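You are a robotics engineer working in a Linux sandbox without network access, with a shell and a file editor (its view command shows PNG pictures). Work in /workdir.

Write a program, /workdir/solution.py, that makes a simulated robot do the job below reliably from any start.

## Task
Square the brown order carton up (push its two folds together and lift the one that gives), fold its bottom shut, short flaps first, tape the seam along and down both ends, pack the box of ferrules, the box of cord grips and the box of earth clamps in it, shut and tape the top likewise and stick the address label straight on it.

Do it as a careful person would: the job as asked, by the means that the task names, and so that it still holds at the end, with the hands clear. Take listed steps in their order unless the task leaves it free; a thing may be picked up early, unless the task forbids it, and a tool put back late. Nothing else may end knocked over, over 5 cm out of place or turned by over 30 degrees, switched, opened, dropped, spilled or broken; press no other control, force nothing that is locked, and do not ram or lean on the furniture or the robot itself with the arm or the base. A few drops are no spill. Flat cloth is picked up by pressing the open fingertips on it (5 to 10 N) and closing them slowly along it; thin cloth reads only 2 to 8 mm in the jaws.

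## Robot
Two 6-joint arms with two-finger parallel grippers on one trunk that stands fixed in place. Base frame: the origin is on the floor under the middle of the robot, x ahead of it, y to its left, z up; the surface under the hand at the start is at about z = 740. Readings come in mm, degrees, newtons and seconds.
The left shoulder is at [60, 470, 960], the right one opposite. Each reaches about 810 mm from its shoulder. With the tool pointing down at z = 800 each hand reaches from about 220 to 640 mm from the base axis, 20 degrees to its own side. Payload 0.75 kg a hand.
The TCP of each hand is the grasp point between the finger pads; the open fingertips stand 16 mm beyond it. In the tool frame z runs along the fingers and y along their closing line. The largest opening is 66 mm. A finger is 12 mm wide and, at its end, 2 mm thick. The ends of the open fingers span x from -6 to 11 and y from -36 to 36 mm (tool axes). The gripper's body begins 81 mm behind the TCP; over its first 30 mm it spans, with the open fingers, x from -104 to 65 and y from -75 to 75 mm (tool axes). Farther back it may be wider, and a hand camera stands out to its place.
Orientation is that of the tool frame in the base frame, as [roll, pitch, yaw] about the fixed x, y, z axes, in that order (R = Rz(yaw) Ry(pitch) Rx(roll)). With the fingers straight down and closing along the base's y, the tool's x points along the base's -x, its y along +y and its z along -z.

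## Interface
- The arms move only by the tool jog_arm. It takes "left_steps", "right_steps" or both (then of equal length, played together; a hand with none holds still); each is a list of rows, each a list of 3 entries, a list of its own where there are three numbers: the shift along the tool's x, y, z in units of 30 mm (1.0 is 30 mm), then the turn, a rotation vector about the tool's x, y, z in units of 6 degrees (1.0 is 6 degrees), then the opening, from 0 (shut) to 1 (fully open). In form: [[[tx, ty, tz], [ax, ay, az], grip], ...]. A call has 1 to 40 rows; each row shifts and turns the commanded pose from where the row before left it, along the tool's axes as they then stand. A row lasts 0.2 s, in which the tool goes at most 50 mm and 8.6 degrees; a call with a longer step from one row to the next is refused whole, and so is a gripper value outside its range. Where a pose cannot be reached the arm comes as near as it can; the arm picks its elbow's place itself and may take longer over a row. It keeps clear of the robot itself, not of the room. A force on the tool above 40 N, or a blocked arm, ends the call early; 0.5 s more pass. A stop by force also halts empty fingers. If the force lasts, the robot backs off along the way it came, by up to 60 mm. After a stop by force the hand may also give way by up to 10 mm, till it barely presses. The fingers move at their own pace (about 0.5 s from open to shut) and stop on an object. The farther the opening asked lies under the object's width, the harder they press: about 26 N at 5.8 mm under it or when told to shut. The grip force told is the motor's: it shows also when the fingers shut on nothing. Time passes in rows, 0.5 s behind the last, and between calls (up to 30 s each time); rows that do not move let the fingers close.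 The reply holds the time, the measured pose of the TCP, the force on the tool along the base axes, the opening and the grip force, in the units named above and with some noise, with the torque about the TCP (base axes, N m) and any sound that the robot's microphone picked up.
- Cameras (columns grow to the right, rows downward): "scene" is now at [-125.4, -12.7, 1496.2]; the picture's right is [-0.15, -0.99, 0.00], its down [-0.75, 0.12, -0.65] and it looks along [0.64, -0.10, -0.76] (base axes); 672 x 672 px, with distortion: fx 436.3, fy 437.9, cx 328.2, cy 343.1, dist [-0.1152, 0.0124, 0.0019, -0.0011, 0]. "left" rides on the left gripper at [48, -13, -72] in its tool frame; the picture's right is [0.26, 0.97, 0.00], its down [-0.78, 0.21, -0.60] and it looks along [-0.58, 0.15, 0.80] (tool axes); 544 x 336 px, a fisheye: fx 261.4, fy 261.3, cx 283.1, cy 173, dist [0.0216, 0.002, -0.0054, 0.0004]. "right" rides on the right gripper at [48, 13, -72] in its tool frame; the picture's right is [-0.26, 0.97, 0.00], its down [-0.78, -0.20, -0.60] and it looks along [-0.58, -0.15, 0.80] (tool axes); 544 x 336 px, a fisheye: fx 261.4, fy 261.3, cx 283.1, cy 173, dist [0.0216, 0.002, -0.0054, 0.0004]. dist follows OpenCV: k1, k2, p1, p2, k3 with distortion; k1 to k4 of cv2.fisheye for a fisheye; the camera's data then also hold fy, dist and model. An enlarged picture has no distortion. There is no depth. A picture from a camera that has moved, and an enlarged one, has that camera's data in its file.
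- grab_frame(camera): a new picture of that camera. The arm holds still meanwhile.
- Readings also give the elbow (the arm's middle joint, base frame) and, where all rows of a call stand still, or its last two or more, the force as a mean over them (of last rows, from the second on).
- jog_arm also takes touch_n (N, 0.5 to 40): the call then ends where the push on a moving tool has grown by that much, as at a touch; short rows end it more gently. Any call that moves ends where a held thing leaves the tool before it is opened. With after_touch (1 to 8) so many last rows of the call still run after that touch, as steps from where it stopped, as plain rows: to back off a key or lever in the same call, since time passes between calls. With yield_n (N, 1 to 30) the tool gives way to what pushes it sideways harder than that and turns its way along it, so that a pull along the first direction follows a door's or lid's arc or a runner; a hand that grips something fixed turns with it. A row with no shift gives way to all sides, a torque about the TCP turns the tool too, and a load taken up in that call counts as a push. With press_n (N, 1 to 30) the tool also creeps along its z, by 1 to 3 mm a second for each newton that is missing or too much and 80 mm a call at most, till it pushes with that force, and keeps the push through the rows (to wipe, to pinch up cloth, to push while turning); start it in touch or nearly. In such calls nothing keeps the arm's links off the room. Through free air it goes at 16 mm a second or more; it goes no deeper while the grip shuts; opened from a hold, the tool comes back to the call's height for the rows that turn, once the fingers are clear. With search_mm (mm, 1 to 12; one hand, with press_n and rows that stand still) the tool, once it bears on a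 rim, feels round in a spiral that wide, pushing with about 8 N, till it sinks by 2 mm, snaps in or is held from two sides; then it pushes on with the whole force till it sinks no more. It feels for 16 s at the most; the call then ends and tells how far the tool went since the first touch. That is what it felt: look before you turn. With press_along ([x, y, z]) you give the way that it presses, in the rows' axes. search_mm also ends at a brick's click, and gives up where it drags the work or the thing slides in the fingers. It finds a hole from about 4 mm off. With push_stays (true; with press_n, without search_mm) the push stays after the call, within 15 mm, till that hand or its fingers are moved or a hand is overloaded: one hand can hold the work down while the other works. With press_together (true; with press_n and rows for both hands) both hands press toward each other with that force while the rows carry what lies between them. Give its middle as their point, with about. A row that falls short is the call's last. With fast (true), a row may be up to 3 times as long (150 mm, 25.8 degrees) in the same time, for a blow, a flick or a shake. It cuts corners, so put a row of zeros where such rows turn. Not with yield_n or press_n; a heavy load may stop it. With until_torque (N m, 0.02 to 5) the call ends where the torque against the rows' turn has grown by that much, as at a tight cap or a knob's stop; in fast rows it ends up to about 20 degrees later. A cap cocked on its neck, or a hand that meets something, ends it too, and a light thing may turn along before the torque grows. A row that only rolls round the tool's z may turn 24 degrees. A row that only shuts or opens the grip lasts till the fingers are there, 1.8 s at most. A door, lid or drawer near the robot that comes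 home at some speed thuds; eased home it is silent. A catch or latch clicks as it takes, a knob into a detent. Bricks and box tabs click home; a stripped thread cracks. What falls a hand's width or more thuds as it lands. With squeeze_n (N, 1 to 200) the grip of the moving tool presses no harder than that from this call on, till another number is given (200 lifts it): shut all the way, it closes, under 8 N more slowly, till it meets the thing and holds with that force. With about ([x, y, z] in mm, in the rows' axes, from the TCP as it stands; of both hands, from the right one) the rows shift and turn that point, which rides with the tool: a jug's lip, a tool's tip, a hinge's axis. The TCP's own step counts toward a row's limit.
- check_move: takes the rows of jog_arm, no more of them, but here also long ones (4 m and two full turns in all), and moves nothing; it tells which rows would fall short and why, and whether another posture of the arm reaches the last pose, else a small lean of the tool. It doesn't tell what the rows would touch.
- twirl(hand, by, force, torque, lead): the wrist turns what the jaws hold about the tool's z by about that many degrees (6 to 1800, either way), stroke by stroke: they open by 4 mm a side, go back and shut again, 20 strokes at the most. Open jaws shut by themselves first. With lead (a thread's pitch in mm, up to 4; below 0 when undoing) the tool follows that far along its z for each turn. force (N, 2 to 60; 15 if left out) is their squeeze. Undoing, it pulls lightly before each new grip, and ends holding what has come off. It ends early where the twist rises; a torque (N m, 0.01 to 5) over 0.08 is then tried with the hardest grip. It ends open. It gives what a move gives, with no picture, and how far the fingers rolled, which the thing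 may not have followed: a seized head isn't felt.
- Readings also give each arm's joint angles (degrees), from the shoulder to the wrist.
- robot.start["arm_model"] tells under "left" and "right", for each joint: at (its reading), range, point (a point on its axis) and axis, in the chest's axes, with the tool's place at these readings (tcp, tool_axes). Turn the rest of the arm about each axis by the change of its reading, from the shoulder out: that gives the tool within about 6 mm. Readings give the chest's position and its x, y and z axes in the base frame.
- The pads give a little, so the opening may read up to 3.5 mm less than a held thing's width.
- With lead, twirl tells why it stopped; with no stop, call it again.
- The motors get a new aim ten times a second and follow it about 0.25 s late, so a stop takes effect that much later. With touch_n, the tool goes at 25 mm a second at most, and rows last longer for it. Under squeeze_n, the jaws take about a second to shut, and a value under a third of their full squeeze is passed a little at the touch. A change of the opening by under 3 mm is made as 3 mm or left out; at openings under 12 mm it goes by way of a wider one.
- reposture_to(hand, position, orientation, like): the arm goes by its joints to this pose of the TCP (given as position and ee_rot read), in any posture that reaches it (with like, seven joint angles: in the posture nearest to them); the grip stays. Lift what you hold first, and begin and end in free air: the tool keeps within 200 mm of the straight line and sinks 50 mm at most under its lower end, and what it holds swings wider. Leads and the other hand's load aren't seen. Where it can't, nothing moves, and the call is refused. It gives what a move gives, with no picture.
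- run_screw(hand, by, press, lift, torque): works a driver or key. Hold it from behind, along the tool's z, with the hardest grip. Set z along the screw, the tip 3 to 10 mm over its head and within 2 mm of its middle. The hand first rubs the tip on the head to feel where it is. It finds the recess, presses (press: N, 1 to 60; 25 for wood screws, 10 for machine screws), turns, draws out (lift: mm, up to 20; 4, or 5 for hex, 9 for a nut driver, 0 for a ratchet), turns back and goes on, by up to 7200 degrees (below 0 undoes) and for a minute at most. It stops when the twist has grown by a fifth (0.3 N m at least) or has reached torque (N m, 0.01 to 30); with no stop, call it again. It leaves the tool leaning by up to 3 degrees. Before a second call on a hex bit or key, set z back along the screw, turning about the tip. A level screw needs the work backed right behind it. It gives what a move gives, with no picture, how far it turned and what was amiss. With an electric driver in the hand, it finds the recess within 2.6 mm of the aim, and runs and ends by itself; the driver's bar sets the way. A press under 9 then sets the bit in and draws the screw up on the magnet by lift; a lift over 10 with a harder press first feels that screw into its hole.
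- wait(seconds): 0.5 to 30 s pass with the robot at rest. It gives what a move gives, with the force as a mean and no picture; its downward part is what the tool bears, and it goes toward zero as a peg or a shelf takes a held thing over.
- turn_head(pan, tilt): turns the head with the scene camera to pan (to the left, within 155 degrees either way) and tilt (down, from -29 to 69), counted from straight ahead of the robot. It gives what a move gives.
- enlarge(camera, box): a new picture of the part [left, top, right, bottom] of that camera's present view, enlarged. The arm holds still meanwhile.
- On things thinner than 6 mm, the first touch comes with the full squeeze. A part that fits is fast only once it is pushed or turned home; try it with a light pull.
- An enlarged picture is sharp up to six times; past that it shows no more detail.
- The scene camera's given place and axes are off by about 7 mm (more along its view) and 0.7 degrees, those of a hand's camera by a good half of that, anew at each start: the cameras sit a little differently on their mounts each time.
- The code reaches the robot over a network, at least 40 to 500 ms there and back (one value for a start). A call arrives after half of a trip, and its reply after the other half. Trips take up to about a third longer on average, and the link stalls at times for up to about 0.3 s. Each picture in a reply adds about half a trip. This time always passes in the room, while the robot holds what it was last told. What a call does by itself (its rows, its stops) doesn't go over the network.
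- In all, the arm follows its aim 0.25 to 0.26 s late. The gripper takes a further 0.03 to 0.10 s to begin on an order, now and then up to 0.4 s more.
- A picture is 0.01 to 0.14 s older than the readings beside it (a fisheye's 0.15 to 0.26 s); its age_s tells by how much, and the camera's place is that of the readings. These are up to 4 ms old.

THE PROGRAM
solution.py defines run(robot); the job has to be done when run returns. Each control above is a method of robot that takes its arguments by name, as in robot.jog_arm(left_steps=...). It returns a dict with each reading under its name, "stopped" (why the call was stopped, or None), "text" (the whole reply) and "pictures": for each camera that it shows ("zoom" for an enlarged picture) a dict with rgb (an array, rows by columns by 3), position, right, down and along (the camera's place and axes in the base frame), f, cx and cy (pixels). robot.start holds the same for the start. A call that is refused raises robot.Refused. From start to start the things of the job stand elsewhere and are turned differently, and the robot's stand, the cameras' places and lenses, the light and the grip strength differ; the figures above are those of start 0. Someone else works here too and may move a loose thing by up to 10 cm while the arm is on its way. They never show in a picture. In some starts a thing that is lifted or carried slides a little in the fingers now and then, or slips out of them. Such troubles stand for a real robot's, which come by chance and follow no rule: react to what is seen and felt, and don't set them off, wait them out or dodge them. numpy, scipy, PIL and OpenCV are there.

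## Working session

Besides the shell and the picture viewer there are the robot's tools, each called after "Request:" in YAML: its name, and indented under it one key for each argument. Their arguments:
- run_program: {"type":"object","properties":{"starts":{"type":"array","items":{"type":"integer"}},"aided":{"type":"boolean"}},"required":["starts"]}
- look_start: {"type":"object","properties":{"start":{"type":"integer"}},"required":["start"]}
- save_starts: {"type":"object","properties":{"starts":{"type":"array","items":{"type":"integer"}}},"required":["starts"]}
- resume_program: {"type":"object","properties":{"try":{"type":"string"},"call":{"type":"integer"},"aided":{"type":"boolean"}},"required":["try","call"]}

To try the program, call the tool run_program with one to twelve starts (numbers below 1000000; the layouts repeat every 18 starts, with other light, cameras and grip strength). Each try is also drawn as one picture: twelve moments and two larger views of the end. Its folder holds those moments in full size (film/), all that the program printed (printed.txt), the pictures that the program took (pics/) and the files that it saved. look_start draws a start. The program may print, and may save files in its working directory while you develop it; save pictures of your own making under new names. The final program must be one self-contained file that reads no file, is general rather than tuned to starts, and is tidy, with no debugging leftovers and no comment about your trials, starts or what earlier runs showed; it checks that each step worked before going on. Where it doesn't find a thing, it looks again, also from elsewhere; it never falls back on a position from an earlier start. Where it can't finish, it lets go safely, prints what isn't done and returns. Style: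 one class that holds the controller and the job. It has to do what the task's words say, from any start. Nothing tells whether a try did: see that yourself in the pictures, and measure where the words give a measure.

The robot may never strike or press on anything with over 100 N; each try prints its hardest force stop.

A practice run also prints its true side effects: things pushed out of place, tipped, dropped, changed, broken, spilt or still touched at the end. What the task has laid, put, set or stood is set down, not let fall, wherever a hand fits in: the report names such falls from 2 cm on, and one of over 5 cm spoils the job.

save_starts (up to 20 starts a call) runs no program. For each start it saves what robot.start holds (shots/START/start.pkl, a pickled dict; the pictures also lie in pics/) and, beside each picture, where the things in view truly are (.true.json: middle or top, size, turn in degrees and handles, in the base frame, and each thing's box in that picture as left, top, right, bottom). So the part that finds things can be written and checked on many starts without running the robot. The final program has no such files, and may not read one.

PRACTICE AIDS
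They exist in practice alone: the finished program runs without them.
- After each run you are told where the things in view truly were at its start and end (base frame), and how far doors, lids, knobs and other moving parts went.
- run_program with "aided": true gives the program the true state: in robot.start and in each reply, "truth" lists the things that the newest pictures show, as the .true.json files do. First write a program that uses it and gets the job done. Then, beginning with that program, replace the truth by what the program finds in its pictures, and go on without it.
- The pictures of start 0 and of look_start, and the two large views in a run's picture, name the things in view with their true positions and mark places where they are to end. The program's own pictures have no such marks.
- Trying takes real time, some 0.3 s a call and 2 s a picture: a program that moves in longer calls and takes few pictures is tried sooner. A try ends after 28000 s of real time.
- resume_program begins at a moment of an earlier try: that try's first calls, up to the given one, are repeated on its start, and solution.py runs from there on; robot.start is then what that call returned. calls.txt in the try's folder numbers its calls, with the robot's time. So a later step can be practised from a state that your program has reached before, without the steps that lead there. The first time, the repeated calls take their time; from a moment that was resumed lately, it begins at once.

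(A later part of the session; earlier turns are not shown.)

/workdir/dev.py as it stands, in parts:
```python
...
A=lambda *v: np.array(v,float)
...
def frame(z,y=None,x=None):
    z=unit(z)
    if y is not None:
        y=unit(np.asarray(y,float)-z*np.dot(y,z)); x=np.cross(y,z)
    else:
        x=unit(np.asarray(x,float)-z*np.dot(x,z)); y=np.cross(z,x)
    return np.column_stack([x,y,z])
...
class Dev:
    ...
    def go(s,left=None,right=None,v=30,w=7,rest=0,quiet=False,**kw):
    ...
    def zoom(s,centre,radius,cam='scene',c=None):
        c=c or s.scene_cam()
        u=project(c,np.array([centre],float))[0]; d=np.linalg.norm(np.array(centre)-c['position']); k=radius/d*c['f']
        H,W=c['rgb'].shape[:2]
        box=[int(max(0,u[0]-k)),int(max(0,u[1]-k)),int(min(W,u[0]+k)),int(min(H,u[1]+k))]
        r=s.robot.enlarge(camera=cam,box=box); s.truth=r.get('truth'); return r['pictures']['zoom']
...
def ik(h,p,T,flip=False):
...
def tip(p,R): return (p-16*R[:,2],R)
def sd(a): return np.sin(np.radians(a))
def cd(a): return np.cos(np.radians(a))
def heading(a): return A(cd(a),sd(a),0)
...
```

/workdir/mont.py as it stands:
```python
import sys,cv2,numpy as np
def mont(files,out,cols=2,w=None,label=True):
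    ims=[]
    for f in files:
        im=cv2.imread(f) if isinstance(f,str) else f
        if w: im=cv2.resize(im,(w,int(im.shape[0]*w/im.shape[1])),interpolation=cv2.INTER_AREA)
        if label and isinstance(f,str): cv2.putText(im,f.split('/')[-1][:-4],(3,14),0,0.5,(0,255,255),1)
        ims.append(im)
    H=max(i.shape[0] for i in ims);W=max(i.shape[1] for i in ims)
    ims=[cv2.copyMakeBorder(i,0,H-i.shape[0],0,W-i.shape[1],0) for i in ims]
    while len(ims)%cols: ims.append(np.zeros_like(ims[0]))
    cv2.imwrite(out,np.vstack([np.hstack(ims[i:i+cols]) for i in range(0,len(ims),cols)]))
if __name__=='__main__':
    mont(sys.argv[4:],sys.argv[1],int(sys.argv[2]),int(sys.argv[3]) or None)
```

```bash
cd /workdir; cat dev.py; cat solution.py
```

```text
import numpy as np, cv2, json, os, pickle
from scipy.spatial.transform import Rotation as Ro
np.set_printoptions(precision=1, suppress=True, linewidth=200)
A=lambda *v: np.array(v,float)
def unit(v): v=np.asarray(v,float); return v/np.linalg.norm(v)
def rot(axis,deg): return Ro.from_rotvec(unit(axis)*np.radians(deg)).as_matrix()
def frame(z,y=None,x=None):
    z=unit(z)
    if y is not None:
        y=unit(np.asarray(y,float)-z*np.dot(y,z)); x=np.cross(y,z)
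    else:
        x=unit(np.asarray(x,float)-z*np.dot(x,z)); y=np.cross(z,x)
    return np.column_stack([x,y,z])
DOWN=frame([0,0,-1],[0,1,0])
def rv(R): return np.degrees(Ro.from_matrix(R).as_rotvec())
def eul(e): return Ro.from_euler('xyz',e,degrees=True).as_matrix()
class Dev:
    def __init__(s,robot):
        s.robot=robot; s.r=robot.start; s.cmd={}; s.g={}; s.n=0
        for h in ('left','right'):
            s.cmd[h]=s.pose(h); s.g[h]=s.r[h+'_grip_width']/66 if s.r[h+'_gripper_force']<3 else 0
        s.g={h:min(1,max(0,v)) for h,v in s.g.items()}
        if s.r['clock']>0:
            best=None
            for f in os.listdir('/workdir/states'):
                t,a,b=map(float,f[:-4].split('_')); e=abs(t-s.r['clock'])+abs(a-s.r['left_position'][1])+abs(b-s.r['right_position'][0])
                if best is None or e<best[0]: best=(e,f)
            if best[0]<2.5: s.cmd,s.g=pickle.load(open('/workdir/states/'+best[1],'rb'))
            print('state restored' if best[0]<2.5 else 'NO STATE',best)
    def key(s): return '/workdir/states/%.1f_%.0f_%.0f.pkl'%(s.r['clock'],s.r['left_position'][1],s.r['right_position'][0])
    def keep(s): pickle.dump((s.cmd,s.g),open(s.key(),'wb'))
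    def pose(s,h): return np.array(s.r[h+'_position'],float), eul(s.r[h+'_ee_rot'])
    def rows(s,h,way,n):
        p,R=s.cmd[h]; g=s.g[h]; out=[]
        for w,k in zip(way,n):
            w=w or (None,None,None)
            p1=p if w[0] is None else np.asarray(w[0],float); R1=R if w[1] is None else w[1]
            if len(w)>2 and w[2] is not None: g=w[2]
            d=rv(R.T@R1)/k; dp=(p1-p)/k
            for i in range(k):
                out.append([(R.T@dp/30).tolist(),(d/6).tolist(),float(g)])
                R=R@Ro.from_rotvec(np.radians(d)).as_matrix()
            p=p1
        return out,(p,R),g
    def count(s,h,way,v,w):
        p,R=s.cmd[h]; n=[]
        for x in way:
            x=x or (None,None)
            p1=p if x[0] is None else np.asarray(x[0],float); R1=R if x[1] is None else x[1]
            n.append(max(1,int(np.ceil(max(np.linalg.norm(p1-p)/v,np.linalg.norm(rv(R.T@R1))/w)))))
            p,R=p1,R1
        return n
    def go(s,left=None,right=None,v=30,w=7,rest=0,quiet=False,**kw):
        ways={h:(x if isinstance(x,list) else [x]) for h,x in (('left',left),('right',right)) if x is not None}
        m=max(len(x) for x in ways.values())
        ways={h:x+[None]*(m-len(x)+rest) for h,x in ways.items()}
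        n=np.max([s.count(h,x,v,w) for h,x in ways.items()],axis=0)
        R={}
        for h,x in ways.items(): R[h],s.cmd[h],s.g[h]=s.rows(h,x,n)
        for i in range(0,int(sum(n)),40):
            s.r=s.robot.jog_arm(**{h+'_steps':x[i:i+40] for h,x in R.items()},**kw)
            extra=[l for l in s.r['text'].split('\n') if not l.startswith(('left_','right_','clock','chest','head','left joints','right joints','truth'))]
            if extra: print('   !',' | '.join(extra).replace('the force on the tool changed by as much as was asked; the commanded pose now lies on the row\'s line, as far along as the tool got','touch')[:300])
            if s.r['stopped'] or 'out of reach' in s.r['text']:
                for h in ways: s.cmd[h]=s.pose(h)
                break
        if not quiet:
            for h in ways: s.show(h)
        if 'press_n' in kw or 'yield_n' in kw:
            for h in ways: s.cmd[h]=s.pose(h)
        s.keep()
        return s.r
    def show(s,h):
        p,R=s.pose(h); c,Rc=s.cmd[h]
        print(f"t{s.r['clock']:.0f} {h[0].upper()} p",p,'err',p-c,rv(R@Rc.T),'F',np.array(s.r[h+'_contact_force']),'w',s.r[h+'_grip_width'],s.r[h+'_gripper_force'],'q',np.round(np.delete(s.r[h+'_joint angles'],2)).astype(int))
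    def pic(s,cam='scene'):
        r=s.robot.grab_frame(camera=cam); s.truth=r.get('truth'); return r['pictures'][cam]
    def zoom(s,centre,radius,cam='scene',c=None):
        c=c or s.scene_cam()
        u=project(c,np.array([centre],float))[0]; d=np.linalg.norm(np.array(centre)-c['position']); k=radius/d*c['f']
        H,W=c['rgb'].shape[:2]
        box=[int(max(0,u[0]-k)),int(max(0,u[1]-k)),int(min(W,u[0]+k)),int(min(H,u[1]+k))]
        r=s.robot.enlarge(camera=cam,box=box); s.truth=r.get('truth'); return r['pictures']['zoom']
    def scene_cam(s):
        if not hasattr(s,'sc'): s.sc=s.pic()
        return s.sc
    def tell(s,key='carton'):
        t=s.truth; t=t['things'] if isinstance(t,dict) else t
        o=[]
        for x in t or []:
            if key in x['name']:
                nm=x['name'].replace('brown order carton','C')
                o.append(f"{nm}:{x['now']}" if 'now' in x else f"{nm}:{x.get('centre',x.get('top'))} yaw {x.get('yaw')} tilt {x.get('tilt')}")
        print('   T','; '.join(sorted(x for x in o if 'inside' not in x)).replace('C ','').replace('bottom flap','B').replace('top flap','T').replace('.0',''))
def project(c,P):
    Q=(np.asarray(P,float)-c['position'])@np.array([c['right'],c['down'],c['along']]).T
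    x,y=Q[...,0]/Q[...,2],Q[...,1]/Q[...,2]
    if c.get('model')=='radial':
        k1,k2,p1,p2,k3=c['dist']; r2=x*x+y*y; g=1+k1*r2+k2*r2**2+k3*r2**3
        x,y=x*g+2*p1*x*y+p2*(r2+2*x*x),y*g+p1*(r2+2*y*y)+2*p2*x*y
    elif c.get('model')=='fisheye':
        r=np.hypot(Q[...,0],Q[...,1]); t=np.arctan2(r,Q[...,2]); k=c['dist']
        td=t*(1+k[0]*t**2+k[1]*t**4+k[2]*t**6+k[3]*t**8); x,y=Q[...,0]/r*td,Q[...,1]/r*td
    return np.stack([c['f']*x+c['cx'],c.get('fy',c['f'])*y+c['cy']],-1)
def ray(c,uv):
    uv=np.asarray(uv,float).reshape(-1,1,2)
    K=np.array([[c['f'],0,c['cx']],[0,c.get('fy',c['f']),c['cy']],[0,0,1]])
    if c.get('model')=='radial': n=cv2.undistortPoints(uv,K,np.array(c['dist'],float))
    elif c.get('model')=='fisheye': n=cv2.fisheye.undistortPoints(uv,K,np.array(c['dist'],float))
    else: n=cv2.undistortPoints(uv,K,None)
    n=n.reshape(-1,2); d=np.c_[n,np.ones(len(n))]@np.array([c['right'],c['down'],c['along']])
    return d/np.linalg.norm(d,axis=1,keepdims=True)
def onz(c,uv,z):
    d=ray(c,uv); p=np.array(c['position']); return p+d*((z-p[2])/d[:,2])[:,None]
def load(f):
    c=json.load(open(f[:-4]+'.json')); c={k:(np.array(v) if isinstance(v,list) else v) for k,v in c.items()}
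    c['rgb']=cv2.imread(f)[...,::-1].copy(); return c
def campose(h,eye,target,up):
    sg=1 if h=='right' else -1
    Cr=np.column_stack([A(-0.26*sg,0.97,0),A(-0.78,-0.2*sg,-0.6),A(-0.58,-0.15*sg,0.8)])
    u,_,vt=np.linalg.svd(Cr); Cr=u@vt
    al=unit(np.asarray(target,float)-eye); dn=unit(-np.asarray(up,float)+al*np.dot(up,al)); rt=np.cross(dn,al)
    R=np.column_stack([rt,dn,al])@Cr.T
    return np.asarray(eye,float)-R@A(48,13*sg,-72),R
LIM=A([-175,175],[-104,70],[2,178],[-175,175],[-105,126],[-175,175])
def fk(h,q):
    sg=1 if h=='right' else -1
    R=rot([0,0,1],sg*q[0]); p=A(60,-470*sg,960)
    R=R@rot([0,1,0],q[1]); e=p+R@A(60,0,300)
    R=R@rot([0,1,0],q[2]-90); w=e+R@A(300,0,0)
    R=R@rot([1,0,0],sg*q[3])@rot([0,1,0],q[4])@rot([1,0,0],sg*q[5])
    T=R@np.column_stack([[0,0,-1],[0,1,0],[1,0,0]])
    return w+199.7*T[:,2],T,e,w
def ik(h,p,T,flip=False):
    sg=1 if h=='right' else -1
    w=np.asarray(p,float)-199.7*T[:,2]-A(60,-470*sg,960)
    az=np.degrees(np.arctan2(w[1],w[0])); r=np.hypot(w[0],w[1]); D=np.hypot(r,w[2]); a=np.hypot(60,300)
    if D>a+300-0.5: return None
    el=np.degrees(np.arctan2(w[2],r)); b=np.degrees(np.arccos((a*a+D*D-300**2)/(2*a*D))); g=np.degrees(np.arccos((a*a+300**2-D*D)/(2*a*300)))
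    q2=90-(el+b)-np.degrees(np.arctan2(60,300)); pitch=-(el+b)+(180-g); q3=pitch-q2+90
    M=(rot([0,0,1],az)@rot([0,1,0],pitch)).T@T@np.column_stack([[0,0,-1],[0,1,0],[1,0,0]]).T
    q4,q5,q6=Ro.from_matrix(M).as_euler('XYX',degrees=True)
    if flip: q4,q5,q6=(q4+360)%360-180,-q5,(q6+360)%360-180
    return A(sg*az,q2,q3,sg*q4,q5,sg*q6)
def ok(h,p,T):
    q=ik(h,p,T)
    return q is not None and bool(np.all((q>LIM[:,0])&(q<LIM[:,1])))
def truth(s,name):
    t=s['truth']; t=t['things'] if isinstance(t,dict) else t
    return next((x for x in t if x['name']==name),None)
def _q(s,h): return np.delete(s.r[h+'_joint angles'],2).astype(float)
def _jway(s,h,p,R,g=None,flip=False,q6=None):
    q0=ik(h,*s.cmd[h],flip=s.q(h)[4]<0); qm=s.q(h)
    if q0 is None: q0=qm
    q0=q0+360*np.round((qm-q0)/360); q1=ik(h,p,R,flip)
    assert q1 is not None and np.all((q1>LIM[:,0])&(q1<LIM[:,1])),(h,q1)
    n=int(max(2,np.max(np.abs(q1-q0)/A(4,4,5,7,7,7))))+1
    return [fk(h,q0+(q1-q0)*t)[:2]+(g,) for t in np.linspace(0,1,n+1)[1:]]
def _goq(s,left=None,right=None,flip=False,**kw):
    ways={h:s.jway(h,*x,flip=flip) for h,x in (('left',left),('right',right)) if x is not None}
    return s.go(**ways,v=45,w=8.4,**kw)
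Dev.q=_q; Dev.jway=_jway; Dev.goq=_goq
def ortho(c,o,ex,ey,xr,yr,s=3,grid=20,gamma=0.8):
    xx,yy=np.meshgrid(np.arange(xr[0],xr[1],1/s),np.arange(yr[1],yr[0],-1/s))
    P=np.asarray(o,float)+xx[...,None]*np.asarray(ex,float)+yy[...,None]*np.asarray(ey,float)
    uv=project(c,P).astype(np.float32)
    im=cv2.remap(c['rgb'][...,::-1].copy(),uv[...,0],uv[...,1],cv2.INTER_LINEAR)
    im=(255*(im/255.)**gamma).astype(np.uint8)
    if grid:
        ov=im.copy()
        for x in range(int(np.ceil(xr[0]/grid))*grid,int(xr[1]),grid):
            k=int((x-xr[0])*s); cv2.line(ov,(k,0),(k,im.shape[0]),(255,0,0),1); cv2.putText(im,str(x),(k,12),0,.4,(0,0,255)); cv2.putText(ov,str(x),(k,12),0,.4,(0,0,255))
        for y in range(int(np.ceil(yr[0]/grid))*grid,int(yr[1]),grid):
            k=int((yr[1]-y)*s); cv2.line(ov,(0,k),(im.shape[1],k),(255,0,0),1); cv2.putText(im,str(y),(0,k),0,.4,(0,0,255)); cv2.putText(ov,str(y),(0,k),0,.4,(0,0,255))
        im=cv2.addWeighted(im,.6,ov,.4,0)
    return im
Z=A(0,0,1); X=A(1,0,0); Y=A(0,1,0)
def _log(s):
    with open('log.pkl','ab') as f: pickle.dump(({h:(s.cmd[h][0].copy(),s.cmd[h][1].copy()) for h in s.cmd},{k:v for k,v in s.r.items() if k not in('pictures','truth')}),f)
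_go0=Dev.go
def _go(s,*a,**k):
    r=_go0(s,*a,**k); _log(s); return r
Dev.go=_go
def readlog(f):
    o=[]
    with open(f,'rb') as g:
        while 1:
            try: o.append(pickle.load(g))
            except EOFError: return o
def things(t): return t['things'] if isinstance(t,dict) else (t or [])
def gunpose(t,guess):
    from scipy.optimize import least_squares
    g=next((x for x in things(t) if 'gun' in x['name']),None)
    if g is None: return None
    c=A(*g['centre']); hd=A(*g['handles'][0])
    def res(v):
        R=Ro.from_rotvec(v).as_matrix()@guess
        tilt=np.degrees(np.arccos(np.clip(R[2,2],-1,1))); yaw=np.degrees(np.arctan2(R[1,0],R[0,0]))
        return np.r_[R@A(-94,-16,0)+c-hd,tilt-g['tilt'],((yaw-g['yaw']+180)%360-180)*np.hypot(R[0,0],R[1,0]),v*.3]
    v=least_squares(res,np.zeros(3)).x
    return c,Ro.from_rotvec(v).as_matrix()@guess
ROLLER=A(141.5,-50.5,0)
def gunR(m,e):
    xg=-np.cos(np.radians(e))*m-np.sin(np.radians(e))*Z; zg=-np.cross(m,Z)
    return np.column_stack([xg,np.cross(zg,xg),zg])
def viewpose(h,eye,target):
    best=None; al=unit(np.asarray(target,float)-eye)
    for a in range(0,360,15):
        up=rot(al,a)@unit(Z-al*al[2]); p,R=campose(h,np.asarray(eye,float),target,up); q=ik(h,p,R)
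        if q is None or not ok(h,p,R): continue
        c=abs(q[3])+abs(q[5])+(200 if abs(q[4])<15 else 0)+(500 if min(p[2],(p+R@A(-104,0,-100))[2])<800 else 0)
        if best is None or c<best[0]: best=(c,p,R)
    return best[1:]
class Gun:
    def __init__(s,d):
        s.d=d; a=np.radians(38); s.Rt=frame(A(np.sin(a),0,-np.cos(a)),x=-X); s.pt=A(-46,-16,0)
    def rel(s,fit=False):
        d=s.d; p,R=d.pose('right'); gp=gunpose(d.truth,R@s.Rt.T)
        if gp is None: print('no gun'); return
        c,G=gp; k=[x for x in things(d.truth) if x['name']=='brown order carton']; s.c,s.G=c,G
        print('  TCP in gun',G.T@(p-c),'rot',rv(s.Rt@R.T@G),'roller',c+G@ROLLER,'elev %.0f'%np.degrees(np.arctan2(-G[2,0],G[2,1])),np.round(G[:,2],2).tolist(),[(x['centre'],x['yaw']) for x in k])
        if fit: s.Rt=G.T@R; s.pt=G.T@(p-c)
    def pose(s,roller,G): return (roller+G@(s.pt-ROLLER),G@s.Rt)
def _hzoom(s,cam,centre,radius):
    p,R=s.pose(cam); sg=1 if cam=='right' else -1
    Cr=np.column_stack([A(-0.26*sg,0.97,0),A(-0.78,-0.2*sg,-0.6),A(-0.58,-0.15*sg,0.8)]); C=R@Cr
    c=dict(position=p+R@A(48,13*sg,-72),right=C[:,0],down=C[:,1],along=C[:,2],f=261.4,cx=283,cy=173,model='fisheye',dist=[0,0,0,0],rgb=np.zeros((336,544)))
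    return s.zoom(centre,radius,cam,c)
Dev.hzoom=_hzoom
def jac(h,q):
    p,T,_,_=fk(h,q); J=np.zeros((6,6))
    for i in range(6):
        dq=np.zeros(6); dq[i]=1e-3; p2,T2,_,_=fk(h,q+dq); J[:3,i]=(p2-p)/1000/np.radians(1e-3); J[3:,i]=rv(T2@T.T)/1e-3
    return J
KJ=A(75,270,110,58,70,8)
def loaded(h,p,R,F,flip=False):
    q=ik(h,p,R,flip); assert q is not None,(h,p)
    dq=np.degrees(jac(h,q)[:3].T@np.asarray(F,float)/KJ)
    return fk(h,q+dq)[:2]
def tip(p,R): return (p-16*R[:,2],R)
def sd(a): return np.sin(np.radians(a))
def cd(a): return np.cos(np.radians(a))
def heading(a): return A(cd(a),sd(a),0)
def _tipat(s,h): p,R=s.pose(h); return p+16*R[:,2]
Dev.tipat=_tipat
def _carton(s):
    T={x['name'].replace('brown order carton','').strip():x for x in things(s.truth) if 'brown order carton' in x['name']}
    th=T['left wall']['now'] if 'left wall' in T else 180-T['back wall']['now'] if 'back wall' in T else None
    c=T.get(''); print('   C theta',th,c and (c['centre'],c['yaw'],c['tilt']),{k.replace(' flap','').replace('bottom','B').replace('top','T'):v['now'] for k,v in T.items() if 'flap' in k and abs(v['now'])>1})
    return th,c,T
Dev.carton=_carton
import sys; sys.path.insert(0,'/workdir')
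from dev import *
def run(robot):
    d=Dev(robot)
    def look():
        d.zoom(A(350,-170,830),260); return d.carton()[0]
    u=heading(-92); n=np.cross(Z,u)
    RR=lambda t: frame(-u*sd(t)-Z*cd(t),x=-n)
    off=A(0,-np.sign(RR(15)[:,1]@-u)*33,16)
    at=lambda p,t:(p-RR(t)@off,RR(t))
    pr=d.pose('right')[0]+d.pose('right')[1]@off
    Rp=lambda th: 140*(cd(th)*u+sd(th)*Z)
    r0=pr-Rp(62)
    d.go(right=loaded('right',*at(r0+Rp(82),12),-3*u-3*Z),v=6,rest=2); look()
    d.go(right=loaded('right',*at(r0+Rp(82),12),-3*u-10*Z),v=6,rest=2); look()
    p,R=d.pose('left')
    d.go(left=(p-15*u+2*Z,R),v=4,rest=2); look()
    d.go(left=[(p-30*u+40*Z,R),(p-60*u+150*Z,R),(A(330,200,1000),DOWN)],quiet=True)
    for th,t,F in ((95,10,10),(110,5,6),(130,0,4),(110,5,2),(90,10,0),(75,10,0)):
        d.go(right=loaded('right',*at(r0+Rp(th),t),-F*.2*u-F*Z),v=6,rest=2); look()
    d.go(right=(d.cmd['right'][0]+20*u+50*Z,None),v=6,rest=3); look()
```

```bash
cd /workdir; ls runs/042_start3 runs/042_start3/film runs/042_start3/pics; cat runs/042_start3/printed.txt; tail -30 runs/042_start3/calls.txt | cut -c1-150; cat shots/3/pics/*scene*.true.json | head -c 3500
```

```text
runs/042_start3:
calls.txt
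film
film.png
log.pkl
pics
printed.txt
solution.py

runs/042_start3/film:
00_44s.png
01_50s.png
02_50s.png
03_53s.png
04_59s.png
05_65s.png
06_65s.png
07_70s.png
08_77s.png
09_84s.png
10_84s.png
11_88s.png

runs/042_start3/pics:
045_scene.json
045_scene.png
046_zoom.json
046_zoom.png
048_zoom.json
048_zoom.png
051_zoom.json
051_zoom.png
055_zoom.json
055_zoom.png
058_zoom.json
058_zoom.png
060_zoom.json
060_zoom.png
063_zoom.json
063_zoom.png
065_zoom.json
065_zoom.png
068_zoom.json
068_zoom.png
070_zoom.json
070_zoom.png
state restored (0.6999999999999993, '50.5_-25_322.pkl')
t53 R p [ 323.3 -239.3  902.2] err [ 1.5 -7.   1.4] [-0.3 -0.4 -0.2] F [-4.3 -5.5  5.6] w 66.0 1.2 q [ 36   2 120  12  51  31]
   C theta 80.0 ([333.0, -144.0, 744.0], -92.0, 1) {}
t56 R p [ 323.2 -239.8  902. ] err [ 7.1 -2.7  9.4] [ 0.6 -1.7 -0.1] F [ 0.7 -4.1 16.8] w 66.0 0.5 q [ 36   2 120  12  51  31]
   C theta 79.8 ([332.0, -145.0, 744.0], -91.0, 1) {}
t59 L p [332.  -17.5 760.3] err [-8.4 -7.3 -2.2] [ 0.1  0.1 -1. ] F [ 3.2 -9.5 -2.3] w 0.0 15.4 q [ 55  44  89  40  26 112]
   C theta 78.3 ([332.0, -144.0, 742.0], -91.0, 0) {}
t67 R p [ 323.8 -208.9  904.1] err [ 6.1 -2.1 13. ] [ 1.3 -1.8 -0.1] F [-2.6 -5.7 19.3] w 65.4 0.0 q [ 41   5 115   9  53  37]
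   C theta 90.7 ([332.0, -143.0, 742.0], -92.0, 0) {}
t70 R p [ 323.7 -166.4  894.8] err [ 1.1  1.4 10.1] [ 1.1 -1.4  0.9] F [-0.2 -1.  11.7] w 64.8 0.1 q [ 48  13 106   4  57  46]
   C theta 107.5 ([332.0, -143.0, 742.0], -92.0, 0) {}
t74 R p [ 322.2 -124.5  862.2] err [-3.5 -1.   2.6] [ 0.5 -0.3  0.4] F [-3.5 -3.2  3.9] w 66.0 0.2 q [53 24 96  0 60 54]
   C theta 134.3 ([329.0, -158.0, 742.0], -92.0, 0) {}
t77 R p [ 321.1 -166.1  884.3] err [-4.5  0.3 -4.9] [-0.8  0.3  0.4] F [4.1 7.3 1. ] w 65.7 0.1 q [ 48  14 106   4  57  48]
   C theta 118.9 ([328.0, -168.0, 742.0], -92.0, 0) {}
t81 R p [ 321.5 -212.6  902. ] err [-3.9  2.7 -0.6] [-0.4  0.3  0.4] F [2.5 5.5 5.3] w 65.4 0.0 q [ 41   5 116   9  53  37]
   C theta 100.5 ([329.0, -169.0, 742.0], -92.0, 0) {}
t84 R p [ 320.9 -247.7  903.8] err [-3.2  3.8  6. ] [ 0.3 -0.3  0.2] F [-1.7  1.2 16.4] w 65.4 0.0 q [ 36   1 121  10  52  32]
   C theta 86.5 ([330.0, -169.0, 742.0], -92.0, 0) {}
t88 R p [ 318.3 -274.3  940.4] err [-5.1 -2.8 -7.4] [-0.8  0.9  0.4] F [ 0.6  1.  -4.1] w 65.7 0.0 q [ 32  -5 119   9  61  30]
   C theta 82.7 ([330.0, -169.0, 742.0], -91.0, 0) {}
22 38.7 s enlarge
23 41.0 s jog_arm
24 41.3 s enlarge
25 43.9 s jog_arm
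26 44.2 s enlarge
27 47.2 s jog_arm
28 47.5 s enlarge
29 50.5 s jog_arm
30 53.1 s jog_arm
31 53.4 s grab_frame
32 53.9 s enlarge
33 55.6 s jog_arm
34 56.0 s enlarge
35 59.4 s jog_arm
36 59.7 s enlarge
37 64.7 s jog_arm
38 67.1 s jog_arm
39 67.4 s enlarge
40 70.3 s jog_arm
41 70.6 s enlarge
42 73.8 s jog_arm
43 74.1 s enlarge
44 77.2 s jog_arm
45 77.6 s enlarge
46 80.7 s jog_arm
47 81.0 s enlarge
48 83.8 s jog_arm
49 84.1 s enlarge
50 87.5 s jog_arm
51 87.8 s enlarge
{"time_s": 0.0, "things": [{"name": "brown order carton", "centre": [385.0, -100.0, 742.0], "size": [200.0, 111.0, 4.0], "yaw": -75.0, "tilt": 0, "foot_top_z": [740.0, 743.0]}, {"name": "box of ferrules", "centre": [299.0, 115.0, 765.0], "size": [100.0, 50.0, 42.0], "yaw": -87.0, "tilt": 0, "foot_top_z": [744.0, 786.0], "box": [258, 384, 309, 415]}, {"name": "brown order carton inside", "top": [337.0, -113.0, 813.0], "size": [188.0, 128.0], "yaw": -75.0}, {"name": "box of cord grips", "centre": [391.0, 115.0, 766.0], "size": [85.0, 55.0, 45.0], "yaw": -94.0, "tilt": 0, "foot_top_z": [744.0, 789.0], "box": [266, 345, 310, 381]}, {"name": "box of earth clamps", "centre": [483.0, 115.0, 764.0], "size": [110.0, 48.0, 40.0], "yaw": -88.0, "tilt": 0, "foot_top_z": [744.0, 784.0], "box": [268, 318, 318, 345]}, {"name": "address label", "centre": [470.0, 266.0, 815.0], "size": [64.0, 100.0, 0.0], "yaw": -87.0, "tilt": 0, "foot_top_z": [814.0, 816.0], "box": [208, 302, 242, 336]}, {"name": "order tray", "centre": [391.0, 115.0, 745.0], "size": [140.0, 290.0, 11.0], "yaw": -90.0, "tilt": 0, "foot_top_z": [740.0, 751.0], "box": [248, 317, 324, 429]}, {"name": "brown order carton left bottom flap", "centre": [293.0, -93.0, 748.0], "handles": [[272.0, -122.0, 749.0]], "moves": "turns", "axis": [0.26, -0.97, 0.03], "pivot":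 [327.0, -84.0, 748.0], "now": 0.0, "shut_open": [90.0, 0.0], "box": [348, 391, 419, 433]}, {"name": "brown order carton front bottom flap", "centre": [297.0, -124.0, 742.0], "handles": [[262.0, -99.0, 742.0]], "moves": "turns", "axis": [-0.26, 0.97, 0.0], "pivot": [331.0, -114.0, 742.0], "now": 0.0, "shut_open": [90.0, 0.0], "box": [349, 393, 446, 435]}, {"name": "brown order carton left wall", "centre": [377.0, -71.0, 748.0], "moves": "turns", "axis": [-0.97, -0.26, 0.0], "pivot": [395.0, -138.0, 749.0], "now": 2.0, "shut_open": [90.0, 0.0], "box": [335, 352, 410, 403]}, {"name": "label feeder", "centre": [503.0, 268.0, 777.0], "size": [120.0, 118.0, 75.0], "yaw": -87.0, "tilt": 0, "foot_top_z": [740.0, 815.0], "box": [199, 290, 260, 344]}, {"name": "brown order carton left top flap", "centre": [462.0, -48.0, 748.0], "handles": [[488.0, -41.0, 748.0]], "moves": "turns", "axis": [-0.26, 0.97, -0.03], "pivot": [427.0, -57.0, 748.0], "now": 0.0, "shut_open": [90.0, 0.0], "box": [331, 330, 393, 363]}, {"name": "brown order carton back bottom flap", "centre": [333.0, -259.0, 751.0], "handles": [[315.0, -297.0, 751.0]], "moves": "turns", "axis": [0.26, -0.97, 0.0], "pivot": [368.0, -249.0, 751.0], "now": 0.0, "shut_open": [90.0, 0.0], "box": [411, 376, 506, 421]}, {"name": "brown order carton front top flap", "centre": [473.0, -76.0, 742.0], "handles": [[500.0, -69.0, 742.0]], "moves": "turns", "axis": [0.26, -0.97, 0.0], "pivot": [439.0, -85.0, 742.0], "now": 0.0, "shut_open": [90.0, 0.0], "box": [330, 331, 395, 363]}, {"name": "brown order carton back wall", "centre": [421.0, -235.0, 751.0], "moves": "turns", "axis": [-0.97, -0.26, 0.0], "pivot": [447.0, -332.0, 749.0], "now": 178.0, "shut_open": [90.0, 0.0], "box": [394, 338, 494, 393]}, {"name": "brown order carton back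 top flap", "centre": [510.0, -211.0, 751.0], "handles": [[536.0, -204.0, 751.0]], "moves": "turns", "axis": [-0.26, 0.97, 0.0], "pivot": [475.0, -221.0, 751.0], "now": 0.0, "shut_open": [90.0, 0.0], "box": [387, 316, 471, 350]}]}
```

View /workdir/start0/pics/000_scene.png

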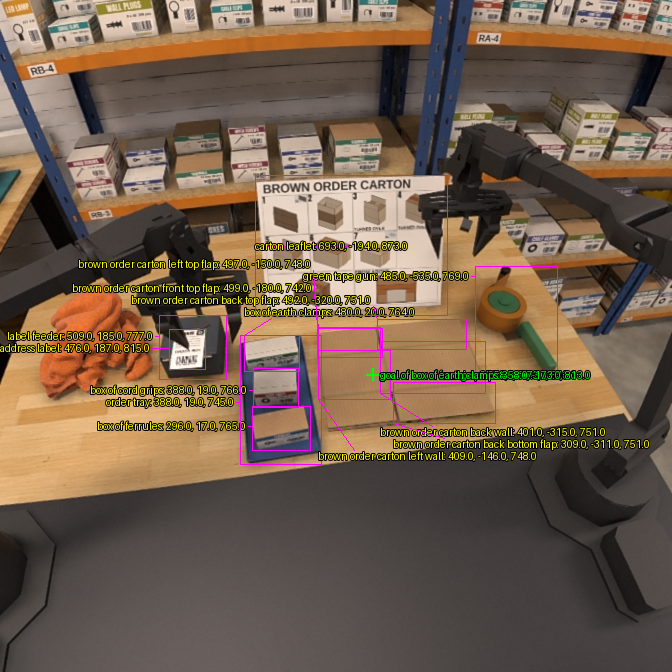

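```bash
cd /workdir; python3 mont.py v/a.png 2 672 runs/042_start3/pics/070_zoom.png runs/042_start3/film/11_88s.png; ls pics | head; ls runs/*/pics/*zoom*.png | head -3
```

```text
runs/002_start0/pics/003_zoom.png
runs/002_start0/pics/004_zoom.png
runs/002_start0/pics/005_zoom.png
```

View /workdir/v/a.png

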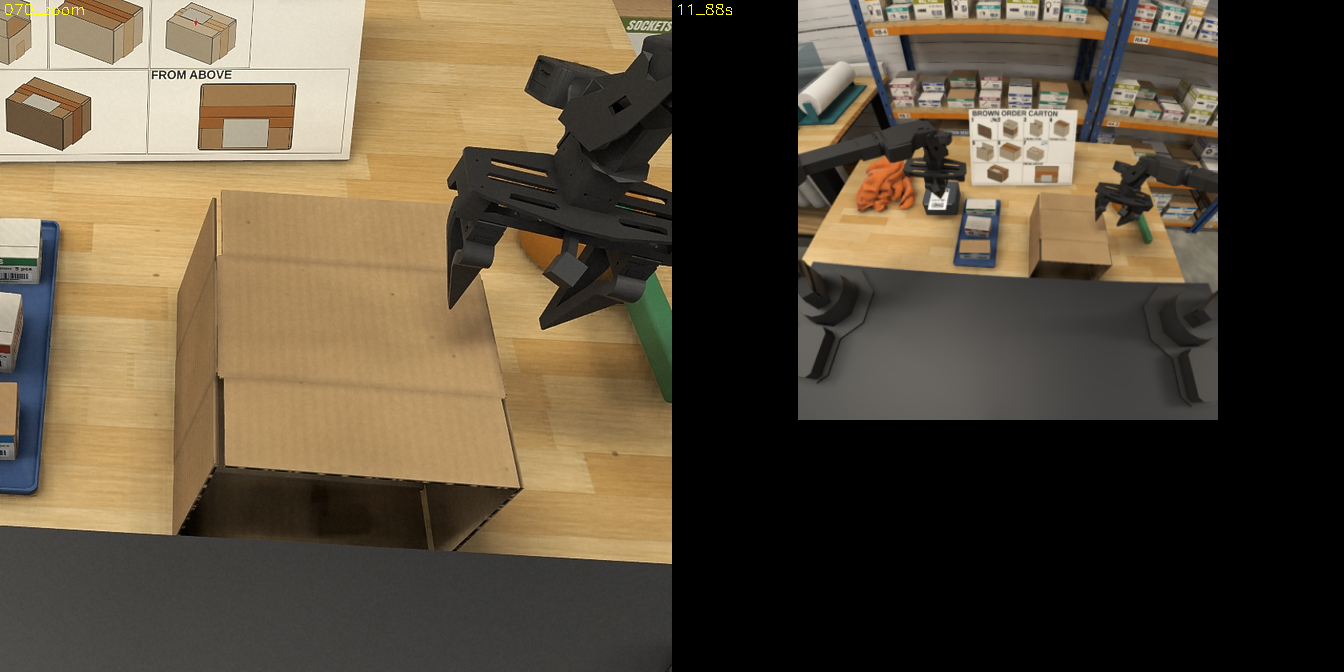

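```bash
cd /workdir; cat > solution.py <<'E'
import sys; sys.path.insert(0,'/workdir')
from dev import *
def run(robot):
    d=Dev(robot)
    def look():
        d.zoom(A(350,-170,830),260); return d.carton()
    u=heading(-92); n=np.cross(Z,u)
    p0,R0=d.cmd['right']
    d.go(right=(p0-10*u-10*Z,R0),v=6,rest=2); look()
    d.go(right=(p0-18*u-19*Z,R0),v=6,rest=2); look()
    d.go(right=[(p0,R0),(p0+40*u+30*Z,R0),(p0+80*u+50*Z,R0),(p0+90*u+100*Z,R0)],v=8,rest=2); th,c,T=look()
    u=heading(c['yaw']); n=np.cross(Z,u); C=A(*c['centre'])+72*Z+70*cd(th)*u
    t=25
    RL=frame(u*cd(t)-Z*sd(t),x=-Z); RR=frame(-u*cd(t)-Z*sd(t),x=-Z)
    P=C-40*n
    for h,R,s in (('left',RL,-1),('right',RR,1)): print(h,ik(h,*tip(P+s*130*u,R)),ik(h,*tip(P+s*130*u+150*Z,R)))
    d.goq(left=tip(P-140*u+130*Z,RL)+(0,),right=tip(P+140*u+130*Z,RR)+(0,))
    d.go(left=tip(P-130*u+5*Z,RL),right=tip(P+130*u+5*Z,RR),rest=2); look()
    d.go(left=tip(P-103*u+5*Z,RL),right=tip(P+103*u+5*Z,RR),v=5,rest=2); look()
    d.go(left=tip(P-99*u+5*Z,RL),right=tip(P+87*u+5*Z,RR),v=5,rest=2); look()
    for dx,dz in ((10,40),(40,80),(70,110),(80,130)):
        Q=P+dx*n+dz*Z
        d.go(left=tip(Q-99*u,RL),right=tip(Q+87*u,RR),v=8,rest=2); d.zoom(A(370,-170,870),260); d.carton()
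E
python3 - <<'E'
import sys; sys.path.insert(0,'/workdir')
from dev import *
u=heading(-91); n=np.cross(Z,u); P=A(290,-175,814); t=25
for x in (-Z,Z):
  RL=frame(u*cd(t)-Z*sd(t),x=x); RR=frame(-u*cd(t)-Z*sd(t),x=x)
  for h,R,s in (('left',RL,-1),('right',RR,1)): print(h,ik(h,*tip(P+s*130*u,R)),ik(h,*tip(P+s*140*u+130*Z,R)),ik(h,*tip(P+s*100*u+130*Z+80*n,R)))
E
```

```text
left [  53.6   38.6  108.5  124.2   41.8 -150.3] [  52.7   19.3  109.6  101.8   35.  -122.8] [  48.1   32.1   87.3   86.    38.2 -106.4]
right [  -7.7   26.3  146.1   79.8   66.1 -171.7] [ -10.2   -5.   144.7   66.8   76.8 -139.1] [  -0.3    7.   128.9   72.4   71.9 -132.9]
left [ 53.6  38.6 108.5 124.2  41.8  29.7] [ 52.7  19.3 109.6 101.8  35.   57.2] [48.1 32.1 87.3 86.  38.2 73.6]
right [ -7.7  26.3 146.1  79.8  66.1   8.3] [-10.2  -5.  144.7  66.8  76.8  40.9] [ -0.3   7.  128.9  72.4  71.9  47.1]
```

```bash
cd /workdir; sed -i 's/    t=25/    t=35/; s/RR=frame(-u\*cd(t)-Z\*sd(t),x=-Z)/RR=frame(-u*cd(t)-Z*sd(t),x=Z)/' solution.py
```

```text
(no output)
```

Request:
resume_program:
  try: "042_start3"
  call: 42
  aided: true

```text
start 3: the program ran to its end; ended at 111 s after 22 calls; force stops 0; side effects: oc carton right is still touched; oc carton left bottom is still touched; picture: runs/043_start3/film.png
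truly, at the start (base frame, mm): brown order carton middle [385.0, -100.0, 742.0], turned -75.0 degrees; box of ferrules middle [299.0, 115.0, 765.0], turned -87.0 degrees; brown order carton inside top [337.0, -113.0, 813.0], turned -75.0 degrees; box of cord grips middle [391.0, 115.0, 766.0], turned -94.0 degrees; box of earth clamps middle [483.0, 115.0, 764.0], turned -88.0 degrees; address label middle [470.0, 266.0, 815.0], turned -87.0 degrees; order tray middle [391.0, 115.0, 745.0], turned -90.0 degrees; brown order carton left bottom flap middle [293.0, -93.0, 748.0], turned to 0.0 degrees (shut 90.0, open 0.0); brown order carton front bottom flap middle [297.0, -124.0, 742.0], turned to 0.0 degrees (shut 90.0, open 0.0); brown order carton left wall middle [377.0, -71.0, 748.0], turned to 2.0 degrees (shut 90.0, open 0.0); label feeder middle [503.0, 268.0, 777.0], turned -87.0 degrees; brown order carton left top flap middle [462.0, -48.0, 748.0], turned to 0.0 degrees (shut 90.0, open 0.0); brown order carton back bottom flap middle [333.0, -259.0, 751.0], turned to 0.0 degrees (shut 90.0, open 0.0); brown order carton front top flap middle [473.0, -76.0, 742.0], turned to 0.0 degrees (shut 90.0, open 0.0); brown order carton back wall middle [421.0, -235.0, 751.0], turned to 178.0 degrees (shut 90.0, open 0.0); brown order carton back top flap middle [510.0, -211.0, 751.0], turned to 0.0 degrees (shut 90.0, open 0.0)
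truly, at the end (base frame, mm): brown order carton middle [343.0, -206.0, 815.0], turned -108.0 degrees; box of ferrules middle [299.0, 115.0, 765.0], turned -87.0 degrees; brown order carton inside top [343.0, -207.0, 902.0], turned -108.0 degrees; box of cord grips middle [391.0, 115.0, 766.0], turned -94.0 degrees; box of earth clamps middle [483.0, 115.0, 764.0], turned -88.0 degrees; address label middle [470.0, 266.0, 815.0], turned -87.0 degrees; brown order carton left bottom flap middle [351.0, -70.0, 918.0], turned to 1.6 degrees (shut 90.0, open 0.0); brown order carton right bottom flap middle [288.0, -262.0, 918.0], turned to 0.0 degrees (shut 90.0, open 0.0); brown order carton right wall middle [356.0, -284.0, 868.0], turned to 116.9 degrees (shut 90.0, open 0.0); brown order carton left wall middle [419.0, -91.0, 867.0], turned to 116.9 degrees (shut 90.0, open 0.0); brown order carton back bottom flap middle [362.0, -146.0, 973.0], turned to 0.0 degrees (shut 90.0, open 0.0); brown order carton back wall middle [433.0, -169.0, 920.0], turned to 63.1 degrees (shut 90.0, open 0.0); brown order carton right top flap middle [424.0, -306.0, 817.0], turned to 0.0 degrees (shut 90.0, open 0.0); brown order carton front bottom flap middle [272.0, -183.0, 868.0], turned to 0.2 degrees (shut 90.0, open 0.0); brown order carton left top flap middle [487.0, -113.0, 817.0], turned to 0.0 degrees (shut 90.0, open 0.0); brown order carton back top flap middle [504.0, -192.0, 867.0], turned to 0.0 degrees (shut 90.0, open 0.0)
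truly, parts that move: brown order carton left bottom flap turns from 90 (shut) to 0 (open) degrees: 0 at the start, 0 to 1.6 on the way, 1.6 at the end; brown order carton front bottom flap turns from 90 (shut) to 0 (open) degrees: 0 at the start, 0 to 0.2 on the way, 0.2 at the end; brown order carton left wall turns from 90 (shut) to 0 (open) degrees: 2 at the start, 2 to 135.1 on the way, 116.9 at the end; brown order carton left top flap turns from 90 (shut) to 0 (open) degrees: 0 at the start, 0 to 0 on the way, 0 at the end; brown order carton back bottom flap turns from 90 (shut) to 0 (open) degrees: 0 at the start, 0 to 0 on the way, 0 at the end; brown order carton front top flap turns from 90 (shut) to 0 (open) degrees: 0 at the start, 0 to 0.3 on the way, 0.3 at the end; brown order carton back wall turns from 90 (shut) to 0 (open) degrees: 178 at the start, 45 to 178 on the way, 63.1 at the end; brown order carton back top flap turns from 90 (shut) to 0 (open) degrees: 0 at the start, 0 to 0 on the way, 0 at the end
  17.2 148.8  81.5  55.9  16.9] [ -0.9 -15.7 142.   61.   69.4  59.5]
t92 L p [296.5 -14.2 959.7] err [ 2.1 -0.3  6.5] [-0.4 -0.4  0.1] F [ 2.2 -0.7  3.2] w 0.0 15.4 q [ 53  17 104  74  32 -96]
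t92 R p [ 281.8 -321.3  951.9] err [-1.9 -1.4 -1.3] [-0.1 -0.1  1. ] F [ 5.1 -1.1 -1.1] w 0.0 17.3 q [ -4 -12 144  61  69  53]
t94 L p [297.  -24.1 833.2] err [ 3.  -0.2  5. ] [-0.2 -0.4  0.3] F [0.2 1.6 3.7] w 0.0 15.2 q [  54   34  106  104   31 -131]
t94 R p [ 285.6 -311.8  830.5] err [ 1.5 -1.9  2.3] [ 0.4 -0.4  0.3] F [ 0.9 -1.4  2.5] w 0.0 17.1 q [ -2  16 148  80  57  18]
   C theta 90.6 ([329.0, -169.0, 742.0], -92.0, 0) {}
t97 L p [295.3 -47.  829.9] err [2.2 3.8 1.7] [0.2 0.1 0.2] F [-3.9  8.9  2.8] w 0.0 15.3 q [  56   36  101  102   29 -126]
t97 R p [ 284.9 -286.1  828.5] err [-0.1 -3.2  0.3] [ 0.2 -0.2  0.3] F [-1.  -3.3  1.4] w 0.0 17.5 q [  5  16 148  86  55  19]
   C theta 91.4 ([331.0, -166.0, 742.0], -91.0, 0) {}
t100 L p [296.4 -49.4 828.1] err [ 3.4  5.4 -0.1] [0.4 0.2 0.4] F [-4.3  9.   2.3] w 0.0 15.3 q [  56   37  101  101   29 -125]
t100 R p [ 284.2 -270.7  828.6] err [-1.4 -3.8  0.4] [ 0.1 -0.  -0. ] F [-3.5 -4.   2.9] w 0.0 17.1 q [  9  16 148  90  54  19]
   C theta 115.8 ([340.0, -176.0, 753.0], -87.0, 7) {}
t102 L p [302.5 -49.4 845.5] err [ -0.5   5.8 -17.7] [1.8 0.9 0.2] F [-1.   1.7 -4.2] w 0.0 15.3 q [  55   35   99   91   29 -114]
t102 R p [ 292.7 -269.2  859.9] err [-2.9 -1.9 -3.3] [-0.2  0.8  0. ] F [-1.1 -1.6 -5.2] w 0.0 17.5 q [  9   9 146  83  54  32]
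   C theta 115.7 ([347.0, -196.0, 746.0], -88.0, 2) {}
t106 L p [333.9 -50.5 885.3] err [  1.    5.7 -17.9] [1.7 1.  0.2] F [-0.9  0.8 -4.4] w 0.0 15.5 q [ 52  33  93  76  32 -99]
t106 R p [ 321.8 -271.4  897.6] err [-3.7 -3.1 -5.6] [-0.3  0.9  0.2] F [-0.5 -1.  -5.2] w 0.0 17.1 q [  8   5 139  74  57  45]
   C theta 115.8 ([354.0, -202.0, 769.0], -94.0, 10) {}
t108 L p [364.6 -52.  918.7] err [  1.7   5.3 -14.5] [1.4 1.  0.4] F [-1.6  3.1 -5.2] w 0.0 15.6 q [ 49  33  86  66  37 -89]
t108 R p [ 353.4 -272.2  926.4] err [-2.1 -2.8 -6.8] [-0.2  0.9  0. ] F [-0.7 -1.9 -4.5] w 0.0 17.6 q [  7   4 131  68  61  54]
   C theta 116.9 ([363.0, -198.0, 798.0], -99.0, 22) {}
t111 L p [375.1 -51.9 935.5] err [  2.2   5.7 -17.7] [1.6 1.3 0.3] F [-0.6  1.4 -5.7] w 0.0 15.1 q [ 48  33  82  62  40 -84]
t111 R p [ 361.7 -272.9  945.4] err [-3.8 -3.2 -7.8] [-0.1  1.2  0.2] F [-0.3 -0.6 -5. ] w 0.0 17.5 q [  6   3 128  66  63  59]
   C theta 116.9 ([342.0, -206.0, 815.0], -108.0, 35) {'left B': 1.5}
```

```bash
cd /workdir; head -12 runs/043_start3/printed.txt; ls runs/043_start3/pics/*.png; python3 mont.py v/a.png 3 448 $(ls runs/043_start3/pics/*zoom.png | tail -7 | sed -n '1p;2p;3p;4p;5p;7p')
```

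```text
state restored (0.29999999999998295, '73.8_199_322.pkl')
t76 R p [ 326.4 -116.4  860.2] err [ 0.3 -2.9 10.6] [ 0.8 -0.6  0.5] F [ -6.  -10.4  16.5] w 64.2 0.1 q [53 25 94  0 60 54]
   C theta 135.0 ([333.0, -153.0, 742.0], -92.0, 0) {}
t78 R p [ 329.9 -109.6  859.8] err [ 3.5 -4.1 19.2] [ 1.1 -1.1  0.1] F [ -8.1 -14.2  26.3] w 64.5 0.0 q [53 26 93  0 60 55]
   C theta 135.1 ([337.0, -146.0, 742.0], -93.0, 0) {}
t85 R p [ 317.7 -215.5  949.9] err [-4.9 -2.1 -9.7] [-0.9  1.   0.2] F [ 1.1  0.3 -4.2] w 65.7 0.1 q [ 45   5 105   0  72  46]
   C theta 90.6 ([329.0, -169.0, 742.0], -92.0, 0) {}
left [  54.    34.9  106.5  106.1   31.6 -132.9] [ 54.   16.8 101.5  68.5  32.8 -89. ]
right [ -0.9  17.2 148.8  81.5  55.9  16.9] [ -0.9 -15.7 142.   61.   69.4  59.5]
t92 L p [296.5 -14.2 959.7] err [ 2.1 -0.3  6.5] [-0.4 -0.4  0.1] F [ 2.2 -0.7  3.2] w 0.0 15.4 q [ 53  17 104  74  32 -96]
t92 R p [ 281.8 -321.3  951.9] err [-1.9 -1.4 -1.3] [-0.1 -0.1  1. ] F [ 5.1 -1.1 -1.1] w 0.0 17.3 q [ -4 -12 144  61  69  53]
t94 L p [297.  -24.1 833.2] err [ 3.  -0.2  5. ] [-0.2 -0.4  0.3] F [0.2 1.6 3.7] w 0.0 15.2 q [  54   34  106  104   31 -131]
runs/043_start3/pics/063_scene.png
runs/043_start3/pics/064_zoom.png
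runs/043_start3/pics/066_zoom.png
runs/043_start3/pics/069_zoom.png
runs/043_start3/pics/073_zoom.png
runs/043_start3/pics/076_zoom.png
runs/043_start3/pics/078_zoom.png
runs/043_start3/pics/080_zoom.png
runs/043_start3/pics/083_zoom.png
runs/043_start3/pics/086_zoom.png
runs/043_start3/pics/088_zoom.png
```

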